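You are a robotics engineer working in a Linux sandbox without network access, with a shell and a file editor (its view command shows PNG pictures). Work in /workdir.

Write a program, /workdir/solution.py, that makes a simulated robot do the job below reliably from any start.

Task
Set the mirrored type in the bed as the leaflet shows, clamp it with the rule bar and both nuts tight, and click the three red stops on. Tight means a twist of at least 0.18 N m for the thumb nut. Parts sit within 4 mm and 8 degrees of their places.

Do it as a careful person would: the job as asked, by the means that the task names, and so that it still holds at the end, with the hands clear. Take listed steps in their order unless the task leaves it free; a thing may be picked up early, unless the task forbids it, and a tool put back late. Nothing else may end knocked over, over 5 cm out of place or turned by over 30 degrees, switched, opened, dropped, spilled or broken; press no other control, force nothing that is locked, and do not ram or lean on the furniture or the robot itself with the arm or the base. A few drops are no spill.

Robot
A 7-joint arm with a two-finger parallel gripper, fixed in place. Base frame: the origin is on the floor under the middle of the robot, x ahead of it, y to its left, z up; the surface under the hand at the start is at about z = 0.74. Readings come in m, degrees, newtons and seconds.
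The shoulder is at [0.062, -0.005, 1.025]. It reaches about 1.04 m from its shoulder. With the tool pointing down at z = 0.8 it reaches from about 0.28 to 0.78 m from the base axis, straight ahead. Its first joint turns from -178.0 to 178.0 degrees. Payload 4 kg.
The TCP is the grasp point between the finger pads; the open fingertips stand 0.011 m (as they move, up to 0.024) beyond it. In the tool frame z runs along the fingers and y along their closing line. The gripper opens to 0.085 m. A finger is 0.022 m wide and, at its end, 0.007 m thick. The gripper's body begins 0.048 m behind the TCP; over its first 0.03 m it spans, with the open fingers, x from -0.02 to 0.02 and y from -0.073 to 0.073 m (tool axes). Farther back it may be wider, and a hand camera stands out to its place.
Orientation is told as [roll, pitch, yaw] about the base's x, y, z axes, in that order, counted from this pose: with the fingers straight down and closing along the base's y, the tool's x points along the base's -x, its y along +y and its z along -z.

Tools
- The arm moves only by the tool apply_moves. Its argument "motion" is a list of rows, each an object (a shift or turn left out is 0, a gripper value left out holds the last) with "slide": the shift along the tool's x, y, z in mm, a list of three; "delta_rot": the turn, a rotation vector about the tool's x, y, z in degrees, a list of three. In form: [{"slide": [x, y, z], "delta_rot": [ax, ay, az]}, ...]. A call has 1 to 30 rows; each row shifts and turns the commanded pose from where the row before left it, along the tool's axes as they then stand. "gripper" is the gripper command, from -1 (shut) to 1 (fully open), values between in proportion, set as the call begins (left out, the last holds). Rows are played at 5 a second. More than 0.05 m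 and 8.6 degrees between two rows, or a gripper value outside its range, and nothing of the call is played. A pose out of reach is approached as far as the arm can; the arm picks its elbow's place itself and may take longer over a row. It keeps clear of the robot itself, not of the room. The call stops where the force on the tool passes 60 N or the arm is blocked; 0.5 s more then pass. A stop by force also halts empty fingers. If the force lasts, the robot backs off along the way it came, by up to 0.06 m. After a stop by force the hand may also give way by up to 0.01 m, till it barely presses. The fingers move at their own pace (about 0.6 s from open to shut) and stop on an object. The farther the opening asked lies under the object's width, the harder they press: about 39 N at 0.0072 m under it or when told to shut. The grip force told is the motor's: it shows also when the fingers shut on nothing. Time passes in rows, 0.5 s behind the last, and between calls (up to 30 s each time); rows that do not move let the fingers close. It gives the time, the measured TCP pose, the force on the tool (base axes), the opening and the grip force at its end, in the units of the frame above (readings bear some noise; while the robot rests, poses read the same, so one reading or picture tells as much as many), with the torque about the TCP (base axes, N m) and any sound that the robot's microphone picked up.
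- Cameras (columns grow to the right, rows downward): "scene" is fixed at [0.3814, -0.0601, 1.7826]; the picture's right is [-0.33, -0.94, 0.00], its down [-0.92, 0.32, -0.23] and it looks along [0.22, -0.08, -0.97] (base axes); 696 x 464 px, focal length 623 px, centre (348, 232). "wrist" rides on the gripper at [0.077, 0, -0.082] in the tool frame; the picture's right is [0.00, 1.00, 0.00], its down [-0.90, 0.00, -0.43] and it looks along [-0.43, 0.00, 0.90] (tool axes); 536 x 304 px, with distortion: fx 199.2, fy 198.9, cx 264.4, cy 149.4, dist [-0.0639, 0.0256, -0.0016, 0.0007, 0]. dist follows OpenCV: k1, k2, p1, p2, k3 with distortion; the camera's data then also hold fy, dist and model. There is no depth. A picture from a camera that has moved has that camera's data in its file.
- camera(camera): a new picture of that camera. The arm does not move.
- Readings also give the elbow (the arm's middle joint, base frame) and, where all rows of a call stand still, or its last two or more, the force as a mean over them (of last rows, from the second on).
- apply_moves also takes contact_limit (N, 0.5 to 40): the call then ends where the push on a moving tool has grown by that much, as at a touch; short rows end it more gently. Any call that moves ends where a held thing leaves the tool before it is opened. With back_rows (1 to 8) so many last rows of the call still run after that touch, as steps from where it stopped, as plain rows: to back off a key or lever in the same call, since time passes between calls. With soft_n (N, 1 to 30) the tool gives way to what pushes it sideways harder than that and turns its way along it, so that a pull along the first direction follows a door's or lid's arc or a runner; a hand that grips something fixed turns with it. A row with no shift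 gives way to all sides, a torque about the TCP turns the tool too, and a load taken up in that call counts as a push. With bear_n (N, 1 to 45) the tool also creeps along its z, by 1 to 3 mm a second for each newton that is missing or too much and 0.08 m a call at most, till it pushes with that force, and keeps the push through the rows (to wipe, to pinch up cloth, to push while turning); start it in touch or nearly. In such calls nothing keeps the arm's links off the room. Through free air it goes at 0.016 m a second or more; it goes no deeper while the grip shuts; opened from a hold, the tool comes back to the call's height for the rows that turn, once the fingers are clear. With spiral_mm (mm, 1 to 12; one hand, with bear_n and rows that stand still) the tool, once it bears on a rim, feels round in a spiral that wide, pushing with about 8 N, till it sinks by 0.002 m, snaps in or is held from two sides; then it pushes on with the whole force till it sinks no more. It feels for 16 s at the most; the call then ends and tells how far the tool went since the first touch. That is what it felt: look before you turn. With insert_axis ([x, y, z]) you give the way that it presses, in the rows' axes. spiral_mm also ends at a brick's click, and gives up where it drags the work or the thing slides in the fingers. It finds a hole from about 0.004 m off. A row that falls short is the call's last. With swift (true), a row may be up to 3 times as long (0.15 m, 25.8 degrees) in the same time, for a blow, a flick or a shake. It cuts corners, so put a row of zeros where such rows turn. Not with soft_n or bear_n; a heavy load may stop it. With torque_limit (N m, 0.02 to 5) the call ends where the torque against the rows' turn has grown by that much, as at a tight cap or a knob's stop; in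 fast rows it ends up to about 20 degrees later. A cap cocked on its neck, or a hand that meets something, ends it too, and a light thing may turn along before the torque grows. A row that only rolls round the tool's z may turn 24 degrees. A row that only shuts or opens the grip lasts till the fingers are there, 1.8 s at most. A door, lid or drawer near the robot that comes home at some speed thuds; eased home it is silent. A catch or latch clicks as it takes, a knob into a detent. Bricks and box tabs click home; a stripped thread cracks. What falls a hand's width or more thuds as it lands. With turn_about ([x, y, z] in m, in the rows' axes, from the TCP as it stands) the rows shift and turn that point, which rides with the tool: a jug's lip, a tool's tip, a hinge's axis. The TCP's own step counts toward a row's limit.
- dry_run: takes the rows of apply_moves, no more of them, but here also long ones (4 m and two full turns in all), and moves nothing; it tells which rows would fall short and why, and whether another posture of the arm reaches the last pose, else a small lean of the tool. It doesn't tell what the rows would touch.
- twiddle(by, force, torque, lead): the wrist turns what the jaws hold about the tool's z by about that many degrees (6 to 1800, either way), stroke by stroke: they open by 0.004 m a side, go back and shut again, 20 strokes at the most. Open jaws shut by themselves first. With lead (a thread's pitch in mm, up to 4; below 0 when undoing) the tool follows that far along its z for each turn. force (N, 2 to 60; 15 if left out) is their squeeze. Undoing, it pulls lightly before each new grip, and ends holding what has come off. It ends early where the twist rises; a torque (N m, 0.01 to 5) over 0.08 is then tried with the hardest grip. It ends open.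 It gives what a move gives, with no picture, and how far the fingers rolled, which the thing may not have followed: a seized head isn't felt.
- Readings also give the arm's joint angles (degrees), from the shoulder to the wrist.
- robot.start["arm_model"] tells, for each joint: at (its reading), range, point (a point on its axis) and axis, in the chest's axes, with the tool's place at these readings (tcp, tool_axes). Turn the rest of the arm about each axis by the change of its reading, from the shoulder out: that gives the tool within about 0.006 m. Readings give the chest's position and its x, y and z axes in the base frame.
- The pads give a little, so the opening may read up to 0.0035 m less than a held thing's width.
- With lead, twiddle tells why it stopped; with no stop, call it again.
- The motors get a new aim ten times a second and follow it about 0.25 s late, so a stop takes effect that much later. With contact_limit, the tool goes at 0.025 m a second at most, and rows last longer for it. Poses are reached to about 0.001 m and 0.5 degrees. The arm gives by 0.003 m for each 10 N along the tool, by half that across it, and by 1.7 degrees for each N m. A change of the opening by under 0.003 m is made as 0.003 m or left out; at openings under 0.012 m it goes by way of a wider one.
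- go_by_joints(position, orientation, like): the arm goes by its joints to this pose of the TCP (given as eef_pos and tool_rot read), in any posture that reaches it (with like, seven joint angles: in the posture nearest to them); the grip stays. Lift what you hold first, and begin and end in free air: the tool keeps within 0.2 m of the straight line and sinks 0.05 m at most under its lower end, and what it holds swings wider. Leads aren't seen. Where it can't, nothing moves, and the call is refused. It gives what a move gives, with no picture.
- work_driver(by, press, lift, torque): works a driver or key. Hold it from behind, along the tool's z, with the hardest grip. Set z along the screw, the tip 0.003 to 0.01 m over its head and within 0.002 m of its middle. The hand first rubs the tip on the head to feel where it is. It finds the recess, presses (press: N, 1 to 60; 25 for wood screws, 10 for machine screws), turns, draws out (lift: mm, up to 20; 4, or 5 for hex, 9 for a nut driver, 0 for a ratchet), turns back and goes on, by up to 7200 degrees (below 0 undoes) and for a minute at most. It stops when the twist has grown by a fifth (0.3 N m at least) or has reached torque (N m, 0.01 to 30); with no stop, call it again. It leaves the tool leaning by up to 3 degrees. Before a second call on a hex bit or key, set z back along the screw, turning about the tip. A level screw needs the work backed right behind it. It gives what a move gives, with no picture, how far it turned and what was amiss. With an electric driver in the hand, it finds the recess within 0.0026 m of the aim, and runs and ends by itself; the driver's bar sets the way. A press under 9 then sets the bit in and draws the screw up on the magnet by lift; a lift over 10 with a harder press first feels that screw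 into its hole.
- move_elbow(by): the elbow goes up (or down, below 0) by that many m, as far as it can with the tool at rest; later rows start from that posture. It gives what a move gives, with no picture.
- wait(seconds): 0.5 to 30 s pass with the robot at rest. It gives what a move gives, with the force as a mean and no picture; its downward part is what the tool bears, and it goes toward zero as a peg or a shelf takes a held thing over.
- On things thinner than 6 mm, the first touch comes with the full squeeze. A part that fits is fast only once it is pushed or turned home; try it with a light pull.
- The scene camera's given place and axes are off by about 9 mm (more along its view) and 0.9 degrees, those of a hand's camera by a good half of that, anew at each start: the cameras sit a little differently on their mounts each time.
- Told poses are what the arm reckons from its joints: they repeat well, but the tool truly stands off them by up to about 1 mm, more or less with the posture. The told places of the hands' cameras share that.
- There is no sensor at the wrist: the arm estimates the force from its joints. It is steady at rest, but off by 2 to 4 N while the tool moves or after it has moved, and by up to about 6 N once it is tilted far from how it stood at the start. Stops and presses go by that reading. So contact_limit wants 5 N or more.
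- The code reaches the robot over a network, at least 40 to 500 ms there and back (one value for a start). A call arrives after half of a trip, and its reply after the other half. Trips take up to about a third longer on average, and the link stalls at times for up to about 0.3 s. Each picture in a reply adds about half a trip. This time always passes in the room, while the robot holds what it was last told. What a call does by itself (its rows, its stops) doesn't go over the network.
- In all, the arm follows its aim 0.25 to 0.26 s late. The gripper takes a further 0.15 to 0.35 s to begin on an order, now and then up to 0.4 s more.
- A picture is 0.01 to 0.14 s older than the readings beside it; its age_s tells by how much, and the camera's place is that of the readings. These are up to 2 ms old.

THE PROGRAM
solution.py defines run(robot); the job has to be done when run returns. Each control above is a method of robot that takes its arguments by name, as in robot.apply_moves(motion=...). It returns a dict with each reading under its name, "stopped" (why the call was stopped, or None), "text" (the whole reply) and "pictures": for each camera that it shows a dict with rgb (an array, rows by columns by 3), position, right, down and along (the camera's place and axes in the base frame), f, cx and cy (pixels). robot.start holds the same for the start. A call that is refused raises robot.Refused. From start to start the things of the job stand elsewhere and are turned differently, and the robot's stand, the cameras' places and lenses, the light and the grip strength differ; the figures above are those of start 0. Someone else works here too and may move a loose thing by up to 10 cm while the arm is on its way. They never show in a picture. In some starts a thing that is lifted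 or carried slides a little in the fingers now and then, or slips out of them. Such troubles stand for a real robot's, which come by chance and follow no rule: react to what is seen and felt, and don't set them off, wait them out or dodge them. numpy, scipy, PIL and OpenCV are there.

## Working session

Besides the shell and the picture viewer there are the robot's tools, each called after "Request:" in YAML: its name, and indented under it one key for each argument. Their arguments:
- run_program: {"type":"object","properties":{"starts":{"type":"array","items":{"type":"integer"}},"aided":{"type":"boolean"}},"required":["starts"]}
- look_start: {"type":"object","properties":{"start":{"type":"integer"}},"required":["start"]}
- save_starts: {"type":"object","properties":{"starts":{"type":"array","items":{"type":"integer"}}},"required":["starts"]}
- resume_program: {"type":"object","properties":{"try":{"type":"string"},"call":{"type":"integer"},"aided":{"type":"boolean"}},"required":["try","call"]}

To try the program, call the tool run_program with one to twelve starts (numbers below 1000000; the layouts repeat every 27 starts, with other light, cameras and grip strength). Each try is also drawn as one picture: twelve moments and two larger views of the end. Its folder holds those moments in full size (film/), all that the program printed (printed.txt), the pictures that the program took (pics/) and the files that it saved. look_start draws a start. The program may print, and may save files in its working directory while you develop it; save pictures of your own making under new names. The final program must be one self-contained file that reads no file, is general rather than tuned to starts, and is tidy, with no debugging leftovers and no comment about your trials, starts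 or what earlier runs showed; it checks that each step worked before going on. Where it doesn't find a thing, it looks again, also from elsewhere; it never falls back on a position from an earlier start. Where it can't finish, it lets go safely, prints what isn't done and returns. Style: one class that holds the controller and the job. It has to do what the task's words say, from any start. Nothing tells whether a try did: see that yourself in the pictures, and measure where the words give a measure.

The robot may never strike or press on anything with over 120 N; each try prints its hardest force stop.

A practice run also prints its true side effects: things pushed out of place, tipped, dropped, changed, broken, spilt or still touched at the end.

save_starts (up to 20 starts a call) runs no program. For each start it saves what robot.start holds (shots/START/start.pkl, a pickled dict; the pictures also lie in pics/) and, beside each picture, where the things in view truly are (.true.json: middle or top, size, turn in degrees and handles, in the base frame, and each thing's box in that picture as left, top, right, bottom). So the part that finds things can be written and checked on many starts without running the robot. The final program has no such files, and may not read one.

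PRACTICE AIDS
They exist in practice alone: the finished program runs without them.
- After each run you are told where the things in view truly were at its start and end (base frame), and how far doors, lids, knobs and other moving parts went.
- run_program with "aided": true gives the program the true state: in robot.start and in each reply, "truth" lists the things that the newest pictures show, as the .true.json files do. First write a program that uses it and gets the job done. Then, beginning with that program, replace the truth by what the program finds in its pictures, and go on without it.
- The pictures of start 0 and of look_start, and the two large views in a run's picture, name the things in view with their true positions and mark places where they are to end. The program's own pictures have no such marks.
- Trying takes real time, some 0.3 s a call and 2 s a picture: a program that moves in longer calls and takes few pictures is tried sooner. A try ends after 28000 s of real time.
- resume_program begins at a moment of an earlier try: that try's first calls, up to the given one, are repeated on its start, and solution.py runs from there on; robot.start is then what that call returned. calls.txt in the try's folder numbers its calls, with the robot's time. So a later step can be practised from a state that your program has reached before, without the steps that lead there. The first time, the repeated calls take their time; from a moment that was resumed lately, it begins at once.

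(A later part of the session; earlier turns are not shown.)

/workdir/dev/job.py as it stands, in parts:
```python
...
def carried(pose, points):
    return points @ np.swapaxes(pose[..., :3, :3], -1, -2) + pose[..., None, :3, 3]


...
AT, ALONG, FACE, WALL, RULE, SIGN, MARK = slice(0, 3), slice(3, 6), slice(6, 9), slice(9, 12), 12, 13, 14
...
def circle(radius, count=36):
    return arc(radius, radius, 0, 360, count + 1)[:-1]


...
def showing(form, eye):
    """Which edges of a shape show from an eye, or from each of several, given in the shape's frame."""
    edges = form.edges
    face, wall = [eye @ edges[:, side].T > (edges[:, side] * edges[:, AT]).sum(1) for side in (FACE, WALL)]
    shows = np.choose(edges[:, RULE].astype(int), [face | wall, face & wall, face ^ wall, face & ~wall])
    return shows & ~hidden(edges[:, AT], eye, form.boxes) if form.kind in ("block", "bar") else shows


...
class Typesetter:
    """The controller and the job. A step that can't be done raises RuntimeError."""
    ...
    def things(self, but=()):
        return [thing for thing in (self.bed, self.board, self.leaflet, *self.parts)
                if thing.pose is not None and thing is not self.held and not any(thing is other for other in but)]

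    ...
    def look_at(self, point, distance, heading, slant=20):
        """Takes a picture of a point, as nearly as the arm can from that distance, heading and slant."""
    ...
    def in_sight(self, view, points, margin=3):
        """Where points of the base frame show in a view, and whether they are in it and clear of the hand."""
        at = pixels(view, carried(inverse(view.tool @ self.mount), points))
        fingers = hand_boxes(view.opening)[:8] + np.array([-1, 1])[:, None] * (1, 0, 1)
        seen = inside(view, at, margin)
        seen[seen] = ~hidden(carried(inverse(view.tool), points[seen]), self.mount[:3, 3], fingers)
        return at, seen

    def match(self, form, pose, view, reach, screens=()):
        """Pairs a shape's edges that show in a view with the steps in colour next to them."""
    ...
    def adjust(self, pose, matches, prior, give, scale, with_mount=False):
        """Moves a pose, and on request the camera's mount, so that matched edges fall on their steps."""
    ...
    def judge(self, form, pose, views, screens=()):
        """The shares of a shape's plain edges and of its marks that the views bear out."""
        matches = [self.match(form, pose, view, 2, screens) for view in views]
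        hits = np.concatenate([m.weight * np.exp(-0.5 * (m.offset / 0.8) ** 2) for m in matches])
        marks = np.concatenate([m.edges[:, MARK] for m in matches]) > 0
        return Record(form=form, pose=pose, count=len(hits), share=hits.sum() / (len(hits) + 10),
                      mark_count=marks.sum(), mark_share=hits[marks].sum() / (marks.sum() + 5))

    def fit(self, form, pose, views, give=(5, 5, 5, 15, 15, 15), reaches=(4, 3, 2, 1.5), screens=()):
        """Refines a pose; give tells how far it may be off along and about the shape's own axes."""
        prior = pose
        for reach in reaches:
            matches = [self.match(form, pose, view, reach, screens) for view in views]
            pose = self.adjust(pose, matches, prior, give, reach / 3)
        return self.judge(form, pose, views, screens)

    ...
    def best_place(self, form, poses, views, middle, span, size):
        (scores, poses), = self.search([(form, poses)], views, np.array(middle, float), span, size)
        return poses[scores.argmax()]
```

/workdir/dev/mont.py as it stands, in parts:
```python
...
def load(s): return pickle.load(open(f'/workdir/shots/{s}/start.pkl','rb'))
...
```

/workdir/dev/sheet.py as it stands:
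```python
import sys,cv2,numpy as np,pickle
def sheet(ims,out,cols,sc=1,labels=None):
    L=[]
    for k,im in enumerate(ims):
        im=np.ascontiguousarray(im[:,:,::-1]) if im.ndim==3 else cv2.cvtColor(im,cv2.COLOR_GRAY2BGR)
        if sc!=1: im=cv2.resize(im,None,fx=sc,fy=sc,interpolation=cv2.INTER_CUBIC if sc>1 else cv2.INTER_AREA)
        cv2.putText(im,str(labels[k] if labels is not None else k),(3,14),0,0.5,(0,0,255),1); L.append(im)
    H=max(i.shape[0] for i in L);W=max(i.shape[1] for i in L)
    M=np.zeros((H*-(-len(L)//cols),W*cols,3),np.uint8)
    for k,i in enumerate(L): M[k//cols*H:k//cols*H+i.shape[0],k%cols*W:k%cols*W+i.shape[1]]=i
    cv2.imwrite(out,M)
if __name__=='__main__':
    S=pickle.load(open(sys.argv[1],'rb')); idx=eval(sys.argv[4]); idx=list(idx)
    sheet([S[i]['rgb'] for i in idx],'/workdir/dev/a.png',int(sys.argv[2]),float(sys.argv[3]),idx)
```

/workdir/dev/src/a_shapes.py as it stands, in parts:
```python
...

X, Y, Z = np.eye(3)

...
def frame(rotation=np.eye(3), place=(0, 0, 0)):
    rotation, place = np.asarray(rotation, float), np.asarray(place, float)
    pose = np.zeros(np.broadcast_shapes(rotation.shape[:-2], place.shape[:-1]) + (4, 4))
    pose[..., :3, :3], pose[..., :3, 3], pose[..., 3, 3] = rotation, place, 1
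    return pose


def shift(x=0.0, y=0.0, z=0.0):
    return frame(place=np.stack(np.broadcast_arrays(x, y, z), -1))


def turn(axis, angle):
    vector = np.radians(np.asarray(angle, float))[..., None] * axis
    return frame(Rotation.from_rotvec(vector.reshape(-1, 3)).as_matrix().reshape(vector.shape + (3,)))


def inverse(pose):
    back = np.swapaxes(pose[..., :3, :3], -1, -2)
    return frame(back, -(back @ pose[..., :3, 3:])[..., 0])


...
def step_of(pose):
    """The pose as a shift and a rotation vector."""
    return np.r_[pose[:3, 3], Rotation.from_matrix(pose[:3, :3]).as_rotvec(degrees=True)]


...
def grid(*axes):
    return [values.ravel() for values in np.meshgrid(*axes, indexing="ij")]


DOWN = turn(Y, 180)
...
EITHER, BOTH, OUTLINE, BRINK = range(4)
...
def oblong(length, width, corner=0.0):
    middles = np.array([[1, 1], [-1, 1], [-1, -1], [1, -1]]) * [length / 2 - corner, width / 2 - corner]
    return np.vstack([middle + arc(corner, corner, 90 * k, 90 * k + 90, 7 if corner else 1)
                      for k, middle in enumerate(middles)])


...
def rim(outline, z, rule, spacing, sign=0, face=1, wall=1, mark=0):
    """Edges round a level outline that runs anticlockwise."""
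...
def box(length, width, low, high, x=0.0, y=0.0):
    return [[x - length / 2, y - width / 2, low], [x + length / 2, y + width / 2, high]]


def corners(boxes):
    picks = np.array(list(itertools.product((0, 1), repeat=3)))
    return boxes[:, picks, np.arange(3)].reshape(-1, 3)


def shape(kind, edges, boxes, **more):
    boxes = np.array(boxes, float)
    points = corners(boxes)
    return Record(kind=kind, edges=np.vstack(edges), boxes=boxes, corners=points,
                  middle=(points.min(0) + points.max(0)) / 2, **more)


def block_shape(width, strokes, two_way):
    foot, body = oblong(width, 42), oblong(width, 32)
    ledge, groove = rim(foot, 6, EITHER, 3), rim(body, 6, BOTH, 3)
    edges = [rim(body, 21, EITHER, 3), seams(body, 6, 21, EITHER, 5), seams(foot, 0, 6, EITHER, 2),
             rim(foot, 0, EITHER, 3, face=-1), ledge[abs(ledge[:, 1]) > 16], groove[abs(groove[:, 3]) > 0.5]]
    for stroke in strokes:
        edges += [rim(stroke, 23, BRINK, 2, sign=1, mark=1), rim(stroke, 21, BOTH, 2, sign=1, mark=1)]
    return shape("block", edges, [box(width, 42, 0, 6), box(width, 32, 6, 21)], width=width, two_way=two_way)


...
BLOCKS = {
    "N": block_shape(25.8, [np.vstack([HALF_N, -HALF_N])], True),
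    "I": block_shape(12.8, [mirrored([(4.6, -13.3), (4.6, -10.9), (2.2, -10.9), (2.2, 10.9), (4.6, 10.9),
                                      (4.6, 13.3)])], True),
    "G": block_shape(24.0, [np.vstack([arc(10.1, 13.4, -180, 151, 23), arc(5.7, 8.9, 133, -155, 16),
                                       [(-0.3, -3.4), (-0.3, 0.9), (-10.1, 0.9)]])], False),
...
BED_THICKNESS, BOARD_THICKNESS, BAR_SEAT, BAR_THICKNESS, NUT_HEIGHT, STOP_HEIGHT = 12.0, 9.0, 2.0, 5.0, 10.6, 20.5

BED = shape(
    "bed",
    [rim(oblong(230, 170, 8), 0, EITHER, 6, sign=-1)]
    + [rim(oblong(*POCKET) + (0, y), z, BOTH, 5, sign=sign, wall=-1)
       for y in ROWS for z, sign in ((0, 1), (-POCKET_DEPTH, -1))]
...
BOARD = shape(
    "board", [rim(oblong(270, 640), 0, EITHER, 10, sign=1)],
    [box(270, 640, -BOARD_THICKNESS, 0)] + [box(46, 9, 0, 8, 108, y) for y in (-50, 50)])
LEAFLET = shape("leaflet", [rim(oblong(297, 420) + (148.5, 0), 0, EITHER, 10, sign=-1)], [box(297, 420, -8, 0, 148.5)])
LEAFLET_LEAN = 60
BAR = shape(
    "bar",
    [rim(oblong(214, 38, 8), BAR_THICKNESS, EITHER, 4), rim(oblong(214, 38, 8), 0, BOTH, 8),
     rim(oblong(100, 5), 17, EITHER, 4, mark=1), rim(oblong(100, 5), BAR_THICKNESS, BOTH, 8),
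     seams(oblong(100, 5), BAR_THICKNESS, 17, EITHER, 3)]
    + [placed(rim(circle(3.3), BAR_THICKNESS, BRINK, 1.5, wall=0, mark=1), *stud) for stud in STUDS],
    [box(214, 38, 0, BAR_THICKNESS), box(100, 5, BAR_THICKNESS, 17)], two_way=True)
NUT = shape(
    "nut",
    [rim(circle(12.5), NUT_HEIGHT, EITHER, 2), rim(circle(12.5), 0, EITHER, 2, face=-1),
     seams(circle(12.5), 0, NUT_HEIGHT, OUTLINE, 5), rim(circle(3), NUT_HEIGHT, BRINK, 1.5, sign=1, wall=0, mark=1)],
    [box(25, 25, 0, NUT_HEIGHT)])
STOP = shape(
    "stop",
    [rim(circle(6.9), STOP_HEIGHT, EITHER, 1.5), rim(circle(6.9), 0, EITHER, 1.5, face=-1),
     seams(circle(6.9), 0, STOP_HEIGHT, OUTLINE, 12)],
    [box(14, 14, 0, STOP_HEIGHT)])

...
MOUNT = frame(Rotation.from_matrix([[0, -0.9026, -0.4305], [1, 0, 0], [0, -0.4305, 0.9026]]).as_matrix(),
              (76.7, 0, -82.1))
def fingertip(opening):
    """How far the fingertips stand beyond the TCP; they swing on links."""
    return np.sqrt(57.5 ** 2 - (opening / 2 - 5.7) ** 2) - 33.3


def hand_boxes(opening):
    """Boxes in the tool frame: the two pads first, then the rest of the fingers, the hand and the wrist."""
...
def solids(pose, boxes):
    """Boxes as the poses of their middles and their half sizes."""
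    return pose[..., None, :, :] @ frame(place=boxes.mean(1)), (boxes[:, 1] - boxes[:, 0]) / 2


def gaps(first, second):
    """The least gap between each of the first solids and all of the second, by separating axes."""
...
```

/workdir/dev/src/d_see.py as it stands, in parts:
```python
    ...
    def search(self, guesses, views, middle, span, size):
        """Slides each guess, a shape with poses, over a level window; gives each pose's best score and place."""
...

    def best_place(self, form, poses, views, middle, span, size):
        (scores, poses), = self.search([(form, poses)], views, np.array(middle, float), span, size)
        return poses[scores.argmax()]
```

View /workdir/start0/pics/000_scene.png

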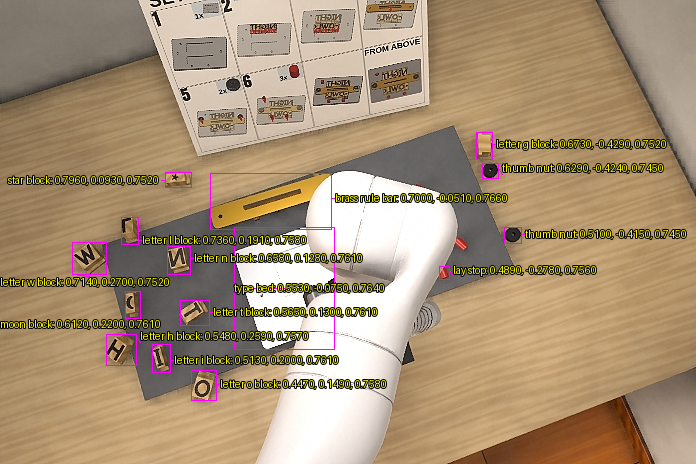

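```bash
cd /workdir/dev; python sheet.py ../runs/006_start12/shots.pkl 3 1 "[1,5,12,22,26,30,38,42,47]"; cat ../shots/12/*scene*.true.json ../shots/12/pics/*scene*.true.json 2>/dev/null | head -c 1500; ls ../shots/12 ../shots/12/pics; tail -30 ../runs/007_start12/printed.txt | cut -c1-220
```

```text
{"time_s": 0.0, "things": [{"name": "type bed", "centre": [0.553, 0.125, 0.764], "size": [0.23, 0.17, 0.03], "yaw": -90.0, "tilt": 0, "foot_top_z": [0.749, 0.779], "box": [266, 203, 421, 333]}, {"name": "letter n block", "centre": [0.516, 0.365, 0.761], "size": [0.026, 0.042, 0.023], "yaw": -20.0, "tilt": 0, "foot_top_z": [0.749, 0.772], "box": [259, 361, 294, 395]}, {"name": "letter i block", "centre": [0.716, 0.475, 0.752], "size": [0.013, 0.042, 0.023], "yaw": 167.0, "tilt": 0, "foot_top_z": [0.74, 0.763], "box": [106, 355, 138, 384]}, {"name": "letter g block", "centre": [0.604, -0.04, 0.761], "size": [0.024, 0.042, 0.023], "yaw": 161.0, "tilt": 0, "foot_top_z": [0.749, 0.772], "box": [359, 183, 384, 206]}, {"name": "letter h block", "centre": [0.547, 0.47, 0.752], "size": [0.025, 0.042, 0.023], "yaw": 84.0, "tilt": 90, "foot_top_z": [0.74, 0.765], "box": [196, 406, 227, 443]}, {"name": "letter t block", "centre": [0.617, 0.47, 0.752], "size": [0.022, 0.042, 0.023], "yaw": 94.0, "tilt": 0, "foot_top_z": [0.74, 0.763], "box": [157, 386, 191, 417]}, {"name": "star block", "centre": [0.767, 0.103, 0.752], "size": [0.016, 0.042, 0.023], "yaw": 75.0, "tilt": 0, "foot_top_z": [0.74, 0.763], "box": [247, 197, 267, 220]}, {"name": "letter o block", "centre": [0.634, 0.339, 0.761], "size": [0.027, 0.042, 0.023], "yaw": -52.0, "tilt": 0, "foot_top_z": [0.749, 0.772], "box": [211, 314, 240, 338]}, {"name": "letter w block", "centre": [0.699, 0.359, 0.761], "size": [0.034, 0.042, 0.0../shots/12:
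pics
start.pkl

../shots/12/pics:
000_scene.json
000_scene.png
000_scene.true.json
000_wrist.json
000_wrist.png
000_wrist.true.json
joints allow a turn about the tool's z of: [210.0, -240.0]
chest position: [0.0, 0.0, 1.0247]
chest axes: [[1.0, 0.0, 0.0], [0.0, 1.0, 0.0], [0.0, 0.0, 1.0]]
stopped in row 19: the force on the tool changed by as much as was asked; the commanded pose now lies on the row's line, as far along as the tool got
still 84.2 [0.553, 0.125, 0.785] [0.0, 0.0, -179.9] None [15.1, 44.5, 1.7, 92.7, -1.7, 42.9, -12.6] [1.1, -3.2, 2.2] 0.0 17.2
press 85.3 [0.5531, 0.125, 0.7849] [0.0, 0.0, -179.9] None [15.1, 44.5, 1.7, 92.7, -1.7, 42.9, -12.6] [0.8, -3.3, 4.2] 0.0 17.4
press 86.4 [0.5531, 0.125, 0.7849] [0.0, 0.0, -179.9] None [15.1, 44.5, 1.7, 92.7, -1.7, 42.9, -12.6] [0.2, -3.5, 6.2] 0.0 16.3
press 87.5 [0.5531, 0.125, 0.7848] [0.0, 0.0, -179.9] None [15.1, 44.5, 1.7, 92.7, -1.7, 42.9, -12.6] [-0.3, -3.6, 8.0] 0.0 16.8
up 88.5 [0.5531, 0.125, 0.7849] [0.0, 0.0, -179.9] None [15.1, 44.5, 1.7, 92.7, -1.7, 42.9, -12.6] [0.7, -3.2, 4.6] 0.0 16.7
up 89.6 [0.5529, 0.1247, 0.7859] [0.0, -0.1, -179.9] None [15.1, 44.4, 1.7, 92.6, -1.7, 43.0, -12.6] [0.9, -1.7, 1.7] 0.0 21.1
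up 90.7 [0.5526, 0.1249, 0.7873] [0.0, 0.0, -179.9] None [15.1, 44.2, 1.7, 92.7, -1.6, 43.2, -12.6] [1.6, -0.5, 0.3] 0.0 19.9
bear 93.4 [0.5532, 0.1249, 0.7849] [0.0, 0.0, -179.9] None [15.1, 44.5, 1.6, 92.7, -1.7, 42.9, -12.6] [-3.0, -1.4, 10.4] 0.0 16.8
time_s: 93.4
eef_pos: [0.5532, 0.1249, 0.7849]
tool_rot: [0.0, 0.0, -179.9]
ft_force: [-3.0, -1.4, 10.4]
mean force: [-2.45, -1.29, 9.16]
wrist_torque: [-0.04, -0.01, 0.14]
grip_width: 0.0
grip_force: 16.8
joint angles: [15.1, 44.5, 1.6, 92.7, -1.7, 42.9, -12.6]
elbow: [0.346, 0.0719, 1.325]
joints allow a turn about the tool's z of: [210.0, -240.0]
chest position: [-0.0002, -0.0001, 1.0247]
chest axes: [[1.0, 0.0, 0.0002], [0.0, 1.0, 0.0001], [-0.0002, -0.0001, 1.0]]
still 94.4 [0.5532, 0.125, 0.7849] [0.0, 0.0, -179.9] None [15.1, 44.5, 1.6, 92.6, -1.7, 42.9, -12.6] [-2.9, -1.3, 10.5] 0.0 17.1
up 95.5 [0.5531, 0.1249, 0.7851] [0.0, 0.0, -179.9] None [15.1, 44.5, 1.6, 92.7, -1.7, 42.9, -12.6] [0.7, -1.2, 1.3] 0.0 16.9
up 96.6 [0.553, 0.1249, 0.7901] [0.0, 0.0, -179.9] None [15.1, 44.0, 1.7, 92.5, -1.6, 43.6, -12.6] [-0.3, -1.0, 1.9] 0.0 20.8
touch fast 97.9 [0.5528, 0.1247, 0.7849] [0.0, -0.1, -179.9] stopped in row 3: the force on the tool changed by as much as was asked; the commanded pose now lies on the row's line, as far along as the tool got [15.1, 44.
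up 99.0 [0.5529, 0.1252, 0.8149] [0.0, 0.0, -179.9] None [15.2, 41.6, 1.7, 91.6, -1.5, 46.9, -12.7] [0.7, -0.8, 0.5] 0.0 20.8
```

View /workdir/dev/a.png

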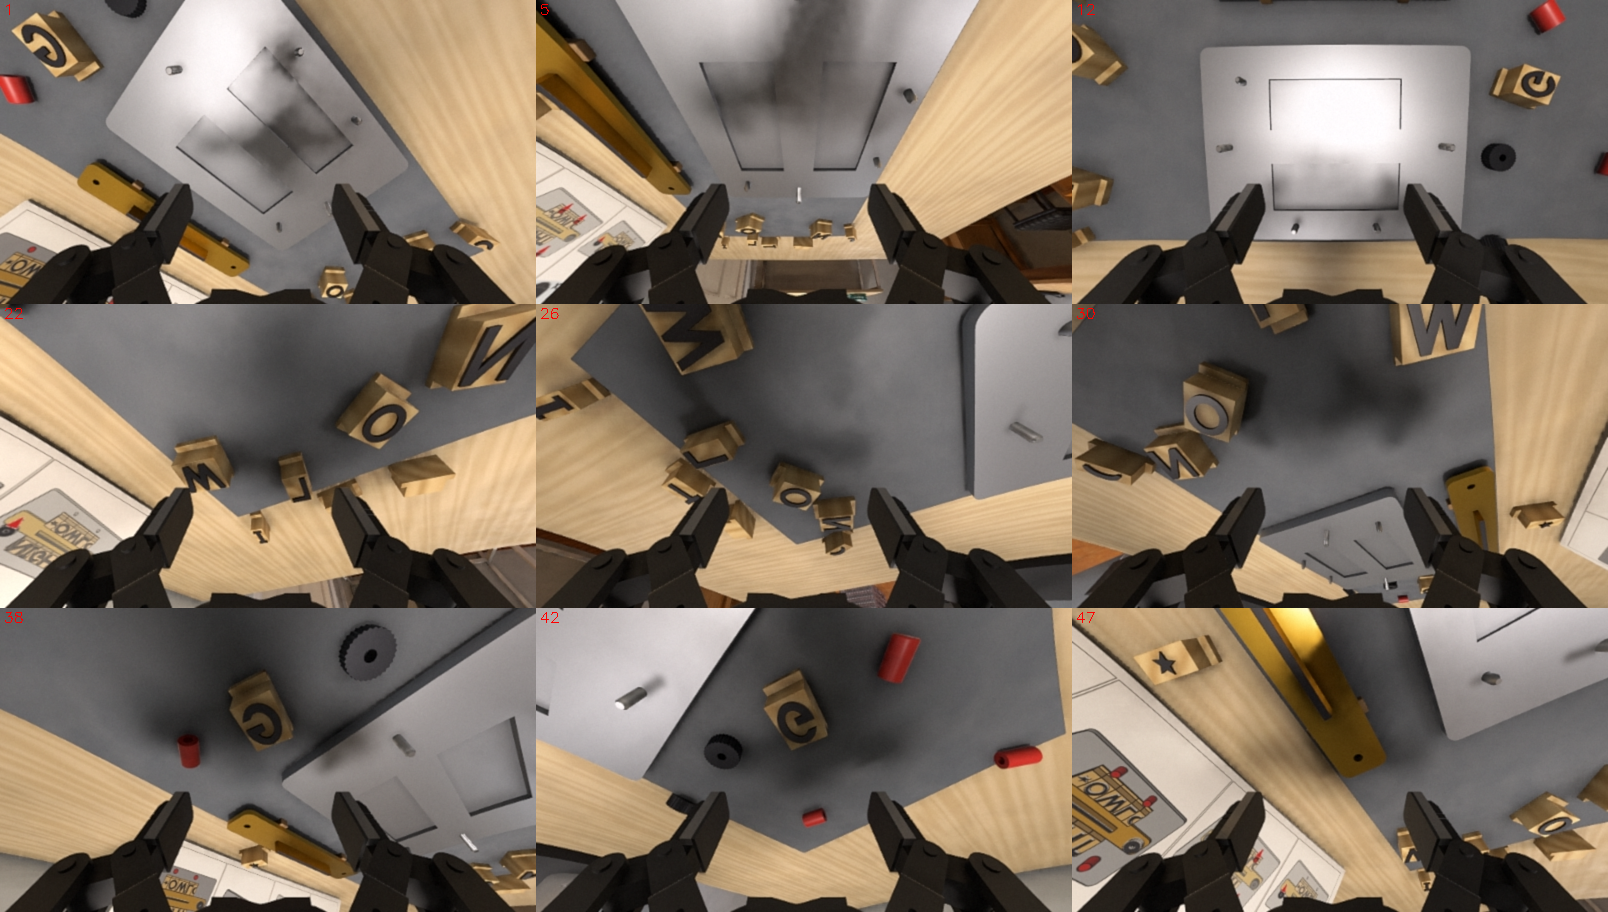

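```bash
cd /workdir/dev; cat > tr.py <<'E'
import json,glob,numpy as np
def truth(s):
    T={}
    for cam in ('scene','wrist'):
        for t in json.load(open(f'/workdir/shots/{s}/pics/000_{cam}.true.json'))['things']:
            T[(t['name'],tuple(t['centre']))]=t
    return list(T.values())
if __name__=='__main__':
    for s in range(27):
        T=truth(s); print(s,len(T),[(t['centre'][:2],t['yaw']) for t in T if t['name']=='type bed'],[(t['name'],t['centre'][:2],t['yaw']) for t in T if 'board' in t['name'] or 'leaf' in t['name']], [t['centre'][:2] for t in T if 'bar' in t['name']])
E
python tr.py
```

```text
0 16 [([0.553, -0.075], -90.0)] [] [[0.7, -0.051]]
1 16 [([0.553, 0.125], -90.0)] [] [[0.739, 0.11]]
2 16 [([0.603, 0.125], -90.0)] [] [[0.805, 0.207]]
3 16 [([0.484, 0.119], 8.0)] [] [[0.732, 0.062]]
4 16 [([0.562, 0.039], 100.0)] [] [[0.701, 0.025]]
5 16 [([0.581, 0.186], 161.0)] [] [[0.751, 0.175]]
6 16 [([0.461, 0.027], -114.0)] [] [[0.768, 0.052]]
7 16 [([0.56, 0.031], 168.0)] [] [[0.751, 0.025]]
8 16 [([0.553, 0.025], -90.0)] [] [[0.729, -0.056]]
9 16 [([0.508, 0.159], -172.0)] [] [[0.741, -0.002]]
10 16 [([0.534, -0.048], 1.0)] [] [[0.775, 0.005]]
11 16 [([0.482, 0.078], 25.0)] [] [[0.701, 0.075]]
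12 16 [([0.553, 0.125], -90.0)] [] [[0.701, 0.125]]
13 16 [([0.486, 0.01], 83.0)] [] [[0.701, 0.025]]
14 16 [([0.492, 0.134], 177.0)] [] [[0.747, -0.002]]
15 16 [([0.517, 0.113], -16.0)] [] [[0.696, 0.069]]
16 16 [([0.512, 0.125], 179.0)] [] [[0.703, -0.023]]
17 16 [([0.459, 0.124], -39.0)] [] [[0.719, 0.06]]
18 16 [([0.541, 0.115], 84.0)] [] [[0.701, 0.125]]
19 16 [([0.553, 0.075], -90.0)] [] [[0.756, 0.079]]
20 16 [([0.553, 0.025], -90.0)] [] [[0.765, -0.094]]
21 16 [([0.603, -0.125], -90.0)] [] [[0.768, -0.164]]
22 16 [([0.553, 0.225], -90.0)] [] [[0.701, 0.225]]
23 16 [([0.57, -0.028], -86.0)] [] [[0.807, 0.037]]
24 16 [([0.553, -0.075], -90.0)] [] [[0.712, -0.217]]
25 16 [([0.484, 0.2], 16.0)] [] [[0.675, 0.148]]
26 16 [([0.603, 0.075], -90.0)] [] [[0.8, 0.076]]
```

```bash
cd /workdir/dev; ls ../runs/007_start12/pics | head -3; ls ../runs/007_start12/pics | wc -l; cat > src/e_find.py <<'E'
    # ------------------------------------------------------------------------------------ finding

    def overview(self):
        """Finds the bed, its board and the leaflet from high up."""
        for heading, height in ((90, 400), (270, 400), (180, 450)):
            views = [view for y in (-40, 240) for view in self.look_at((600, y, self.table), height, heading)]
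            if not views:
                continue
            level = self.table + BOARD_THICKNESS
            found = []
            for thing, middle, span, poses in (
                    (self.bed, (550, 50, level + BED_THICKNESS), (180, 280), turn(Z, np.arange(0, 360, 3))),
                    (self.board, (610, 50, level), (120, 280), turn(Z, np.arange(-12, 13, 1.5))),
                    (self.leaflet, (850, 50, level), (160, 360),
                     turn(Z, np.arange(-15, 16, 3)) @ turn(Y, -LEAFLET_LEAN))):
                pose = self.best_place(thing.form, frame(place=middle) @ poses, views, middle, span, 4)
                found.append(self.fit(thing.form, pose, views, (8, 8, 3, 0.5, 0.5, 3), (6, 4, 3, 2)))
                thing.pose = found[-1].pose
            DBG('overview', [(step_of(f.pose).round(1), round(f.share, 2), f.count) for f in found], views=views)
            if min(fit.share for fit in found) > 0.15:
                return
        raise RuntimeError("the bed and the leaflet were not found")

    def calibrate(self):
        """Fits the camera's mount and the bed's pose together, to views from all round."""
        views = [view for heading, distance, slant in ((90, 200, 15), (140, 230, 35), (180, 190, 10), (220, 230, 35),
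                                                       (270, 200, 15), (320, 260, 20), (40, 260, 20))
                 for view in self.look_at(self.bed.pose[:3, 3], distance, heading, slant)]
        fits = []
        for flip in (0, 180):
            self.mount, pose = MOUNT, self.bed.pose @ turn(Z, flip)
            for reach in (14, 10, 7, 5, 3, 2, 1.5):
                matches = [self.match(BED_RIM if reach > 6 else BED, pose, view, reach) for view in views]
                pose = self.adjust(pose, matches, self.bed.pose @ turn(Z, flip), (10, 10, 5, 0.3, 0.3, 5), reach / 3, True)
            fits.append((self.judge(BED, pose, views), self.mount))
        fit, self.mount = max(fits, key=lambda pair: pair[0].mark_share)
        DBG('calib', len(views), step_of(fit.pose).round(2), step_of(inverse(MOUNT) @ self.mount).round(2),
            [(round(f.share, 2), round(f.mark_share, 2)) for f, _ in fits], views=views)
        self.bed.pose = fit.pose
        self.table = fit.pose[2, 3] - BED_THICKNESS - BOARD_THICKNESS
        return views

    def sweep(self):
        """Pictures of the whole work area, from two sides."""
        x, y = self.board.pose[:2, 3]
        return [view for heading, way in ((90, 1), (270, -1)) for offset in np.arange(-440, 441, 110)
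                for view in self.look_at((x + 20 * way, y + way * offset, self.table), 215, heading)]

E
python - <<'E'
import re
p='/workdir/dev/src/a_shapes.py'; s=open(p).read()
s=s.replace('''BED = shape(
    "bed",
    [rim(oblong(230, 170, 8), 0, EITHER, 6, sign=-1)]
''','''BED_RIM = shape("bed", [rim(oblong(230, 170, 8), 0, EITHER, 6, sign=-1)], [box(230, 170, -BED_THICKNESS, 0)])
BED = shape(
    "bed",
    [BED_RIM.edges]
''')
open(p,'w').write(s)
E
cat > dbg.py <<'E'
import pickle,numpy as np,time,copy
np.set_printoptions(suppress=True,linewidth=200,precision=2)
LOG=[]
def pack(v):
    v=copy.copy(v); v.rgb=v.rgb.astype(np.uint8); return v
def unpack(v):
    v=copy.copy(v); v.rgb=v.rgb.astype(np.float32); return v
def DBG(*a,**k):
    if a: print(*a)
    if k:
        if 'views' in k: k['views']=[pack(v) for v in k['views']]
        with open('log.pkl','ab') as f: pickle.dump((a,k),f)
def load(path):
    out=[]
    with open(path+'/log.pkl','rb') as f:
        while True:
            try: a,k=pickle.load(f)
            except EOFError: break
            if 'views' in k: k['views']=[unpack(v) for v in k['views']]
            out.append((a,k))
    return out
E
cat > build.py <<'E'
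import glob
s=''.join(open(f).read() for f in sorted(glob.glob('/workdir/dev/src/*.py'))).rstrip()+'\n'
open('/workdir/dev/job.py','w').write(s.replace('X, Y, Z = np.eye(3)','from dbg import DBG\nX, Y, Z = np.eye(3)',1))
E
python build.py
cat > ../solution.py <<'E'
import sys; sys.path.insert(0,'/workdir/dev')
from job import *
def run(robot):
    t=Typesetter(robot)
    t.overview(); print(t.reply['time_s'])
    t.calibrate(); print(t.reply['time_s'])
    v=t.sweep(); DBG('sweep',len(v),t.reply['time_s'],views=v,mount=t.mount,bed=t.bed.pose,board=t.board.pose,leaflet=t.leaflet.pose,truth=robot.start.get('truth'))
E
```

```text
000_scene.json
000_scene.png
000_wrist.json
4
```

Request:
run_program:
  starts: [0]
  aided: true

```text
start 0: the program ran to its end; ended at 95 s after 87 calls; force stops 0; side effects: none; picture: runs/008_start0/film.png
truly, at the start (base frame, m): type bed middle [0.553, -0.075, 0.764], turned -90.0 degrees; letter n block middle [0.658, 0.128, 0.761], turned -95.0 degrees; letter i block middle [0.513, 0.2, 0.761], turned -90.0 degrees; letter g block middle [0.673, -0.429, 0.752], turned 68.0 degrees; letter h block middle [0.548, 0.259, 0.757], turned -144.0 degrees; letter t block middle [0.565, 0.13, 0.761], turned -166.0 degrees; star block middle [0.796, 0.093, 0.752], turned 166.0 degrees; letter o block middle [0.447, 0.149, 0.758], turned 55.0 degrees; letter w block middle [0.714, 0.27, 0.752], turned -69.0 degrees; letter l block middle [0.736, 0.191, 0.758], turned 87.0 degrees; moon block middle [0.612, 0.22, 0.761], turned 80.0 degrees; brass rule bar middle [0.7, -0.051, 0.766], turned 88.0 degrees; thumb nut middle [0.51, -0.415, 0.745], turned 35.0 degrees; thumb nut middle [0.629, -0.424, 0.745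], turned -3.0 degrees; lay stop middle [0.634, -0.294, 0.756], turned 135.0 degrees; lay stop middle [0.489, -0.278, 0.756], turned 88.0 degrees
truly, at the end (base frame, m): type bed middle [0.553, -0.075, 0.764], turned -90.0 degrees; letter n block middle [0.658, 0.128, 0.761], turned -95.0 degrees; letter i block middle [0.513, 0.2, 0.761], turned -90.0 degrees; letter g block middle [0.673, -0.429, 0.752], turned 68.0 degrees; letter h block middle [0.548, 0.259, 0.757], turned -144.0 degrees; letter t block middle [0.565, 0.13, 0.761], turned -166.0 degrees; star block middle [0.796, 0.093, 0.752], turned 166.0 degrees; letter o block middle [0.447, 0.149, 0.758], turned 55.0 degrees; letter w block middle [0.714, 0.27, 0.752], turned -69.0 degrees; letter l block middle [0.736, 0.191, 0.758], turned 87.0 degrees; moon block middle [0.612, 0.22, 0.761], turned 80.0 degrees; brass rule bar middle [0.7, -0.051, 0.766], turned 88.0 degrees; thumb nut middle [0.51, -0.415, 0.745], turned 35.0 degrees; thumb nut middle [0.629, -0.424, 0.745], turned -3.0 degrees; lay stop middle [0.634, -0.294, 0.756], turned 135.0 degrees; lay stop middle [0.489, -0.278, 0.756], turned 88.0 degrees
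overview [(array([552.5, -81. , 763.3,  -0.5,   0.1, -90.1]), np.float64(0.7), 405), (array([592. , -80.6, 750.1,  -0.2,   0.1,  -0. ]), np.float64(0.81), 190), (array([726.5,  37.7, 750.9,   0.3, -60. ,  -0.1]), np.float64(0.47), 122)]
9.2
calib 7 [552.78 -75.02 760.83  -0.09   0.11 -90.24] [ 3.18  1.59  4.13 -0.41 -0.61 -0.03] [(np.float64(0.82), np.float64(0.77)), (np.float64(0.68), np.float64(0.02))]
47.4
sweep 18 95.1
```

```bash
cd /workdir/dev; cat > viz.py <<'E'
import sys; sys.path.insert(0,'/workdir/dev')
from job import *
from dbg import *
from sheet import sheet
import pickle
class Fake:
    start=pickle.load(open('/workdir/shots/0/start.pkl','rb'))
    class Refused(Exception): pass
def offline(k=None):
    t=Typesetter(Fake)
    if k:
        t.mount=k['mount']; t.bed.pose=k['bed']; t.board.pose=k['board']; t.leaflet.pose=k['leaflet']; t.table=k['bed'][2,3]-21
    return t
def draw(t,v,items,sc=1,crop=None,half=60):
    im=np.clip(v.rgb,0,255).astype(np.uint8); o=np.zeros(2)
    if crop is not None:
        c=t.in_sight(v,np.array([crop],float))[0][0]; o=np.round(c-half)
        im=cv2.warpAffine(im,np.float32([[1,0,-o[0]],[0,1,-o[1]]]),(2*half,2*half))
    im=cv2.resize(im,None,fx=sc,fy=sc,interpolation=cv2.INTER_CUBIC)
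    for form,pose in items:
        cam=v.tool@t.mount
        e=form.edges[showing(form,(inverse(pose)@cam)[:3,3])]
        at,seen=t.in_sight(v,carried(pose,e[:,AT]))
        for p,m in zip((at[seen]-o+.5)*sc-.5,e[seen,MARK]):
            cv2.circle(im,(int(p[0]*16),int(p[1]*16)),8 if sc<3 else 16,(0,255,255) if m else (0,255,0),-1,cv2.LINE_AA,4)
    return im
E
python - <<'E'
from viz import *
L=load('../runs/008_start0'); k=L[-1][1]; t=offline(k)
V=L[0][1]['views']+k['views'][::2]+k['views'][-1:]
sheet([draw(t,v,[(x.form,x.pose) for x in t.things()]) for v in V],'a.png',3)
E
```

```text
(no output)
```

View /workdir/dev/a.png

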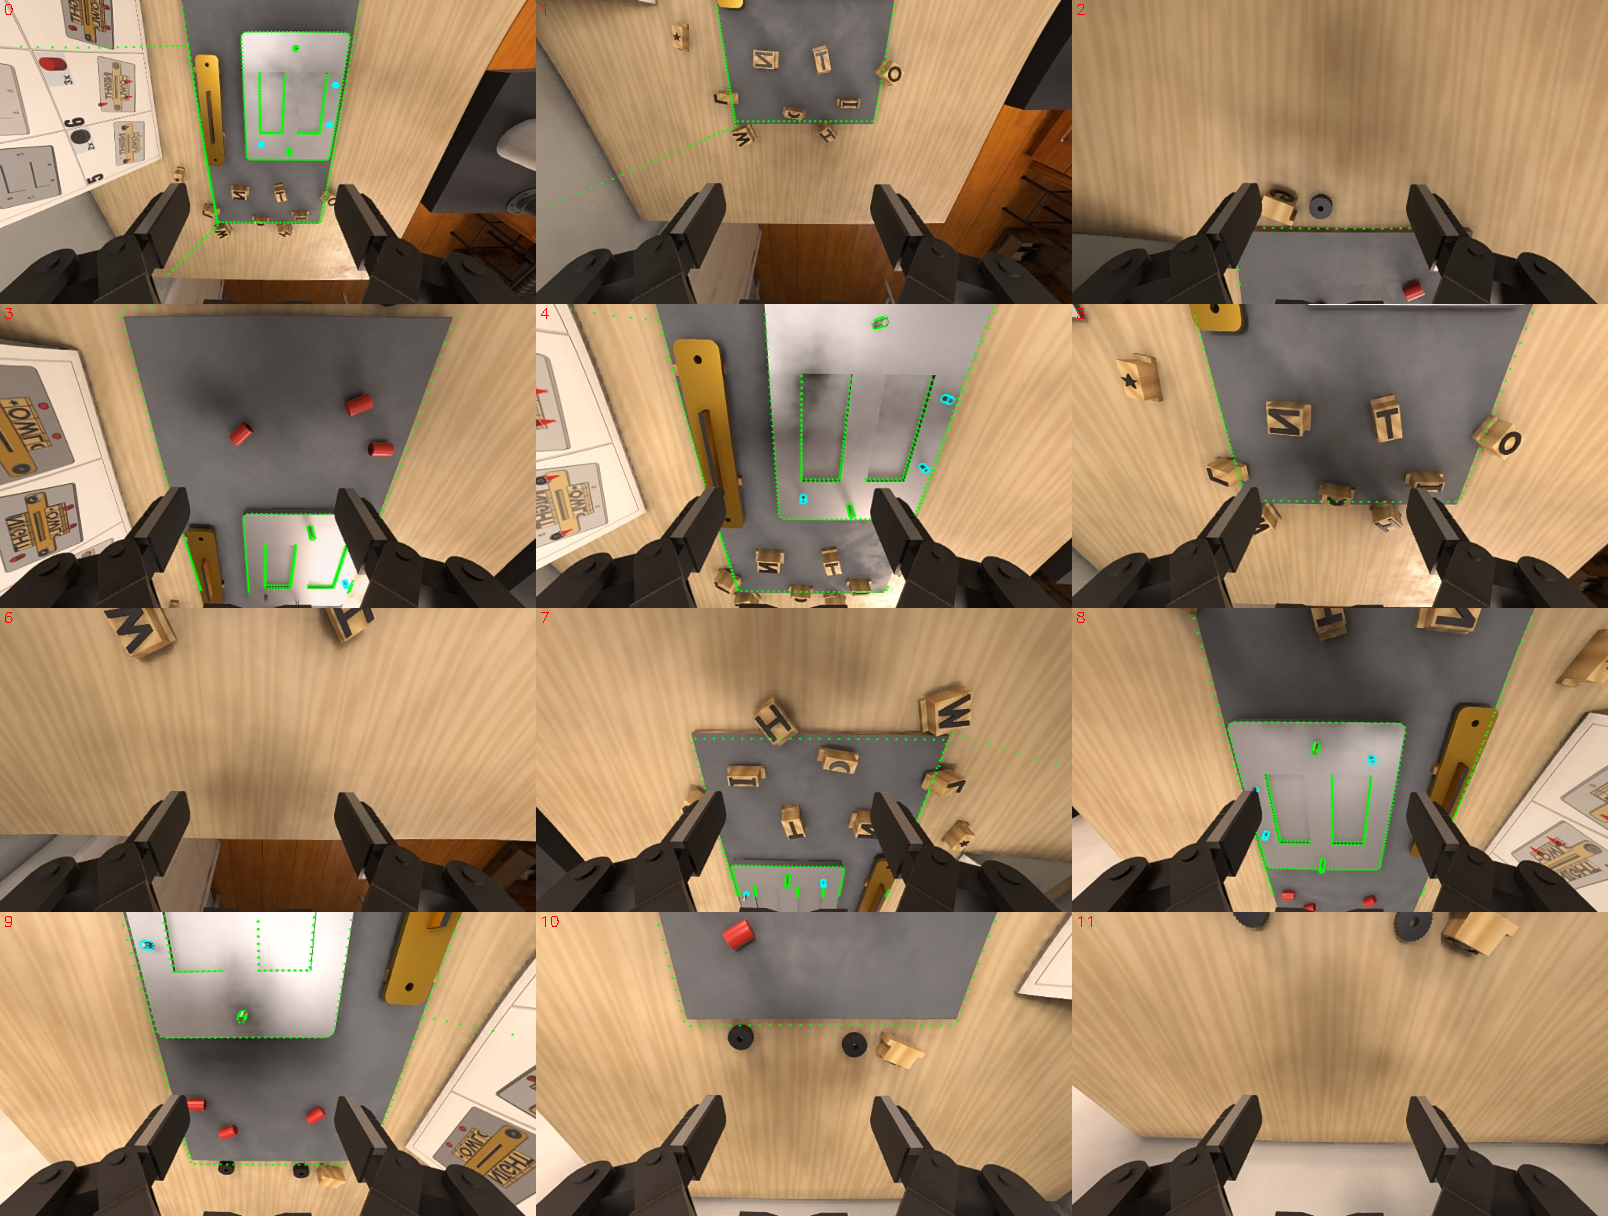

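```bash
cd /workdir/dev; python - <<'E'
p='/workdir/dev/src/a_shapes.py'; s=open(p).read()
s=s.replace('''def shape(kind, edges, boxes, **more):
    boxes = np.array(boxes, float)
    points = corners(boxes)
    return Record(kind=kind, edges=np.vstack(edges), boxes=boxes, corners=points,
                  middle=(points.min(0) + points.max(0)) / 2, **more)
''','''def shape(kind, edges, boxes, spins=(0,), **more):
    """Spins are the turns about its own z after which the shape looks the same."""
    boxes = np.array(boxes, float)
    points = corners(boxes)
    return Record(kind=kind, edges=np.vstack(edges), boxes=boxes, corners=points, spins=turn(Z, spins),
                  middle=(points.min(0) + points.max(0)) / 2, **more)


def pinch(width, length, low, high, spin=0):
    """Two opposite faces that the jaws can take: so far apart along y, so long and between these heights."""
    return Record(width=width, half=np.array([length, 0, high - low]) / 2, pose=turn(Z, spin) @ shift(z=(low + high) / 2))
''')
s=s.replace('''    return shape("block", edges, [box(width, 42, 0, 6), box(width, 32, 6, 21)], width=width, two_way=two_way)''',
'''    return shape("block", edges, [box(width, 42, 0, 6), box(width, 32, 6, 21)], (0, 180) if two_way else (0,),
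                 width=width, pinches=[pinch(32, width, 6, 21), pinch(42, width, 0, 6), pinch(width, 32, 0, 21, 90)])''')
s=s.replace('''box(100, 5, BAR_THICKNESS, 17)], two_way=True)''','''box(100, 5, BAR_THICKNESS, 17)], (0, 180),
    pinches=[pinch(5, 20, BAR_THICKNESS, 17), pinch(38, 20, 0, BAR_THICKNESS)])''')
s=s.replace('''    [box(25, 25, 0, NUT_HEIGHT)])''','''    [box(25, 25, 0, NUT_HEIGHT)], range(0, 180, 15), pinches=[pinch(25, 12, 0, NUT_HEIGHT)])''')
s=s.replace('''    [box(14, 14, 0, STOP_HEIGHT)])''','''    [box(13.8, 13.8, 0, STOP_HEIGHT)], range(0, 180, 15), pinches=[pinch(13.8, 8, 0, STOP_HEIGHT)])''')
s=s.replace('''LEAFLET_LEAN = 60
''','''LEAFLET_FOOT = shape("leaflet", [LEAFLET.edges[LEAFLET.edges[:, 0] < 60]], [box(60, 420, -8, 0, 30)])
LEAFLET_LEAN = 60
''')
s+='''

def grasps(form):
    """Ways to hold a shape: the tool's poses in its frame, the widths held and the shares of the faces covered."""
    poses, widths, covers = [], [], []
    pitch, flip, aside, depth = grid(np.arange(0, 360, 15), (0, 180), (-8, -4, 0, 4, 8), (-2, 1, 4, 7, 10))
    for faces in form.pinches:
        tools = turn(Y, pitch) @ DOWN @ turn(Z, flip) @ shift(aside, 0, depth - fingertip(faces.width))
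        spots = carried(inverse(tools), np.transpose(grid(np.linspace(-1, 1, 9), [0], np.linspace(-1, 1, 9))) * faces.half)
        cover = ((abs(spots[..., 0]) < 11) & (spots[..., 2] < fingertip(faces.width))).mean(1)
        clear = gaps(solids(faces.pose @ tools, hand_boxes(faces.width + 2)), solids(frame(), form.boxes)).min(1) > 0.9
        good = clear & (cover > 0.3)
        poses += list(faces.pose @ tools[good])
        widths += [faces.width] * good.sum()
        covers += list(cover[good])
    return Record(poses=np.array(poses), widths=np.array(widths), covers=np.array(covers))
'''
open(p,'w').write(s)
p='/workdir/dev/src/e_find.py'; s=open(p).read()
a=s.index('    def overview'); b=s.index('    def calibrate')
s=s[:a]+'''    def overview(self):
        """Finds the bed and its board from high up."""
        level = self.table + BOARD_THICKNESS
        for heading, height in ((90, 400), (270, 400), (180, 450)):
            views = [view for y in (-80, 160) for view in self.look_at((600, y, self.table), height, heading)]
            if views and all([
                    self.locate(self.bed, turn(Z, np.arange(0, 180, 3)), views, (550, 50, level + BED_THICKNESS), (180, 280)),
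                    self.locate(self.board, turn(Z, np.arange(-12, 13, 1.5)), views, (610, 50, level), (120, 280))]):
                return views
        raise RuntimeError("the bed was not found")

    def locate(self, thing, turns, views, middle, span, form=None):
        """Finds a big thing that stands on the level, within a window round the middle."""
        form = form or thing.form
        (scores, poses), = self.search([(form, frame(place=middle) @ turns)], views, np.array(middle, float), span, 4)
        fit = self.fit(form, poses[scores.argmax()], views, (8, 8, 3, 0.5, 0.5, 3), (6, 4, 3, 2))
        DBG('locate', form.kind, step_of(fit.pose).round(1), round(fit.share, 2), fit.count)
        thing.pose = fit.pose
        return fit.share > 0.3

'''+s[b:]
s+='''    def find_surroundings(self, views):
        self.board.pose = self.fit(BOARD, shift(z=self.table + BOARD_THICKNESS - self.board.pose[2, 3]) @ self.board.pose,
                                   views, (8, 8, 0.01, 0.01, 0.01, 2), (9, 6, 4, 2), [self.bed]).pose
        self.locate(self.leaflet, turn(Z, np.arange(-12, 13, 3)) @ turn(Y, -LEAFLET_LEAN), views,
                    self.board.pose[:3, 3] + (250, 0, -3), (90, 260), LEAFLET_FOOT)
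        fit = self.fit(LEAFLET, self.leaflet.pose, views, (5, 5, 5, 2, 3, 2), (9, 6, 4, 2))
        DBG('leaflet', step_of(fit.pose).round(1), round(fit.share, 2), fit.count, step_of(self.board.pose))
        self.leaflet.pose = fit.pose

'''
open(p,'w').write(s)
p='/workdir/dev/src/d_see.py'; s=open(p).read()
s=s[:s.index('    def best_place')]
open(p,'w').write(s)
E
python build.py; python - <<'E'
from viz import *
L=load('../runs/008_start0'); k=L[-1][1]; t=offline(k)
t0=time.time(); t.find_surroundings(L[0][1]['views']+k['views']); print(time.time()-t0)
for n,f in [('N',BLOCKS['N']),('I',BLOCKS['I']),('bar',BAR),('nut',NUT),('stop',STOP)]:
    t0=time.time(); g=grasps(f); print(n,len(g.poses),np.unique(g.widths,return_counts=True),time.time()-t0)
print(k['truth'][3])
V=L[0][1]['views'][:1]+[k['views'][i] for i in (2,4)]
sheet([draw(t,v,[(x.form,x.pose) for x in t.things()]) for v in V],'a.png',3)
E
```

```text
locate leaflet [ 803.1 -162.3  744.5   -3.3  -60.    -5.7] 0.89 231
leaflet [ 803.1 -162.3  744.5   -3.3  -59.7   -5.7] 0.89 253 [592.82 -74.82 748.8   -0.14   0.1   -0.08]
6.2372894287109375
N 2234 (array([25.8, 32. , 42. ]), array([1026,  156, 1052])) 0.06313037872314453
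I 2310 (array([12.8, 32. , 42. ]), array([1028,  210, 1072])) 0.062180280685424805
bar 784 (array([ 5, 38]), array([ 72, 712])) 0.03977489471435547
nut 1048 (array([25]), array([1048])) 0.010906219482421875
stop 1076 (array([13.8]), array([1076])) 0.0111083984375
{'name': 'letter g block', 'centre': [0.673, -0.429, 0.752], 'size': [0.024, 0.042, 0.023], 'yaw': 68.0, 'tilt': 90, 'foot_top_z': [0.74, 0.764]}
```

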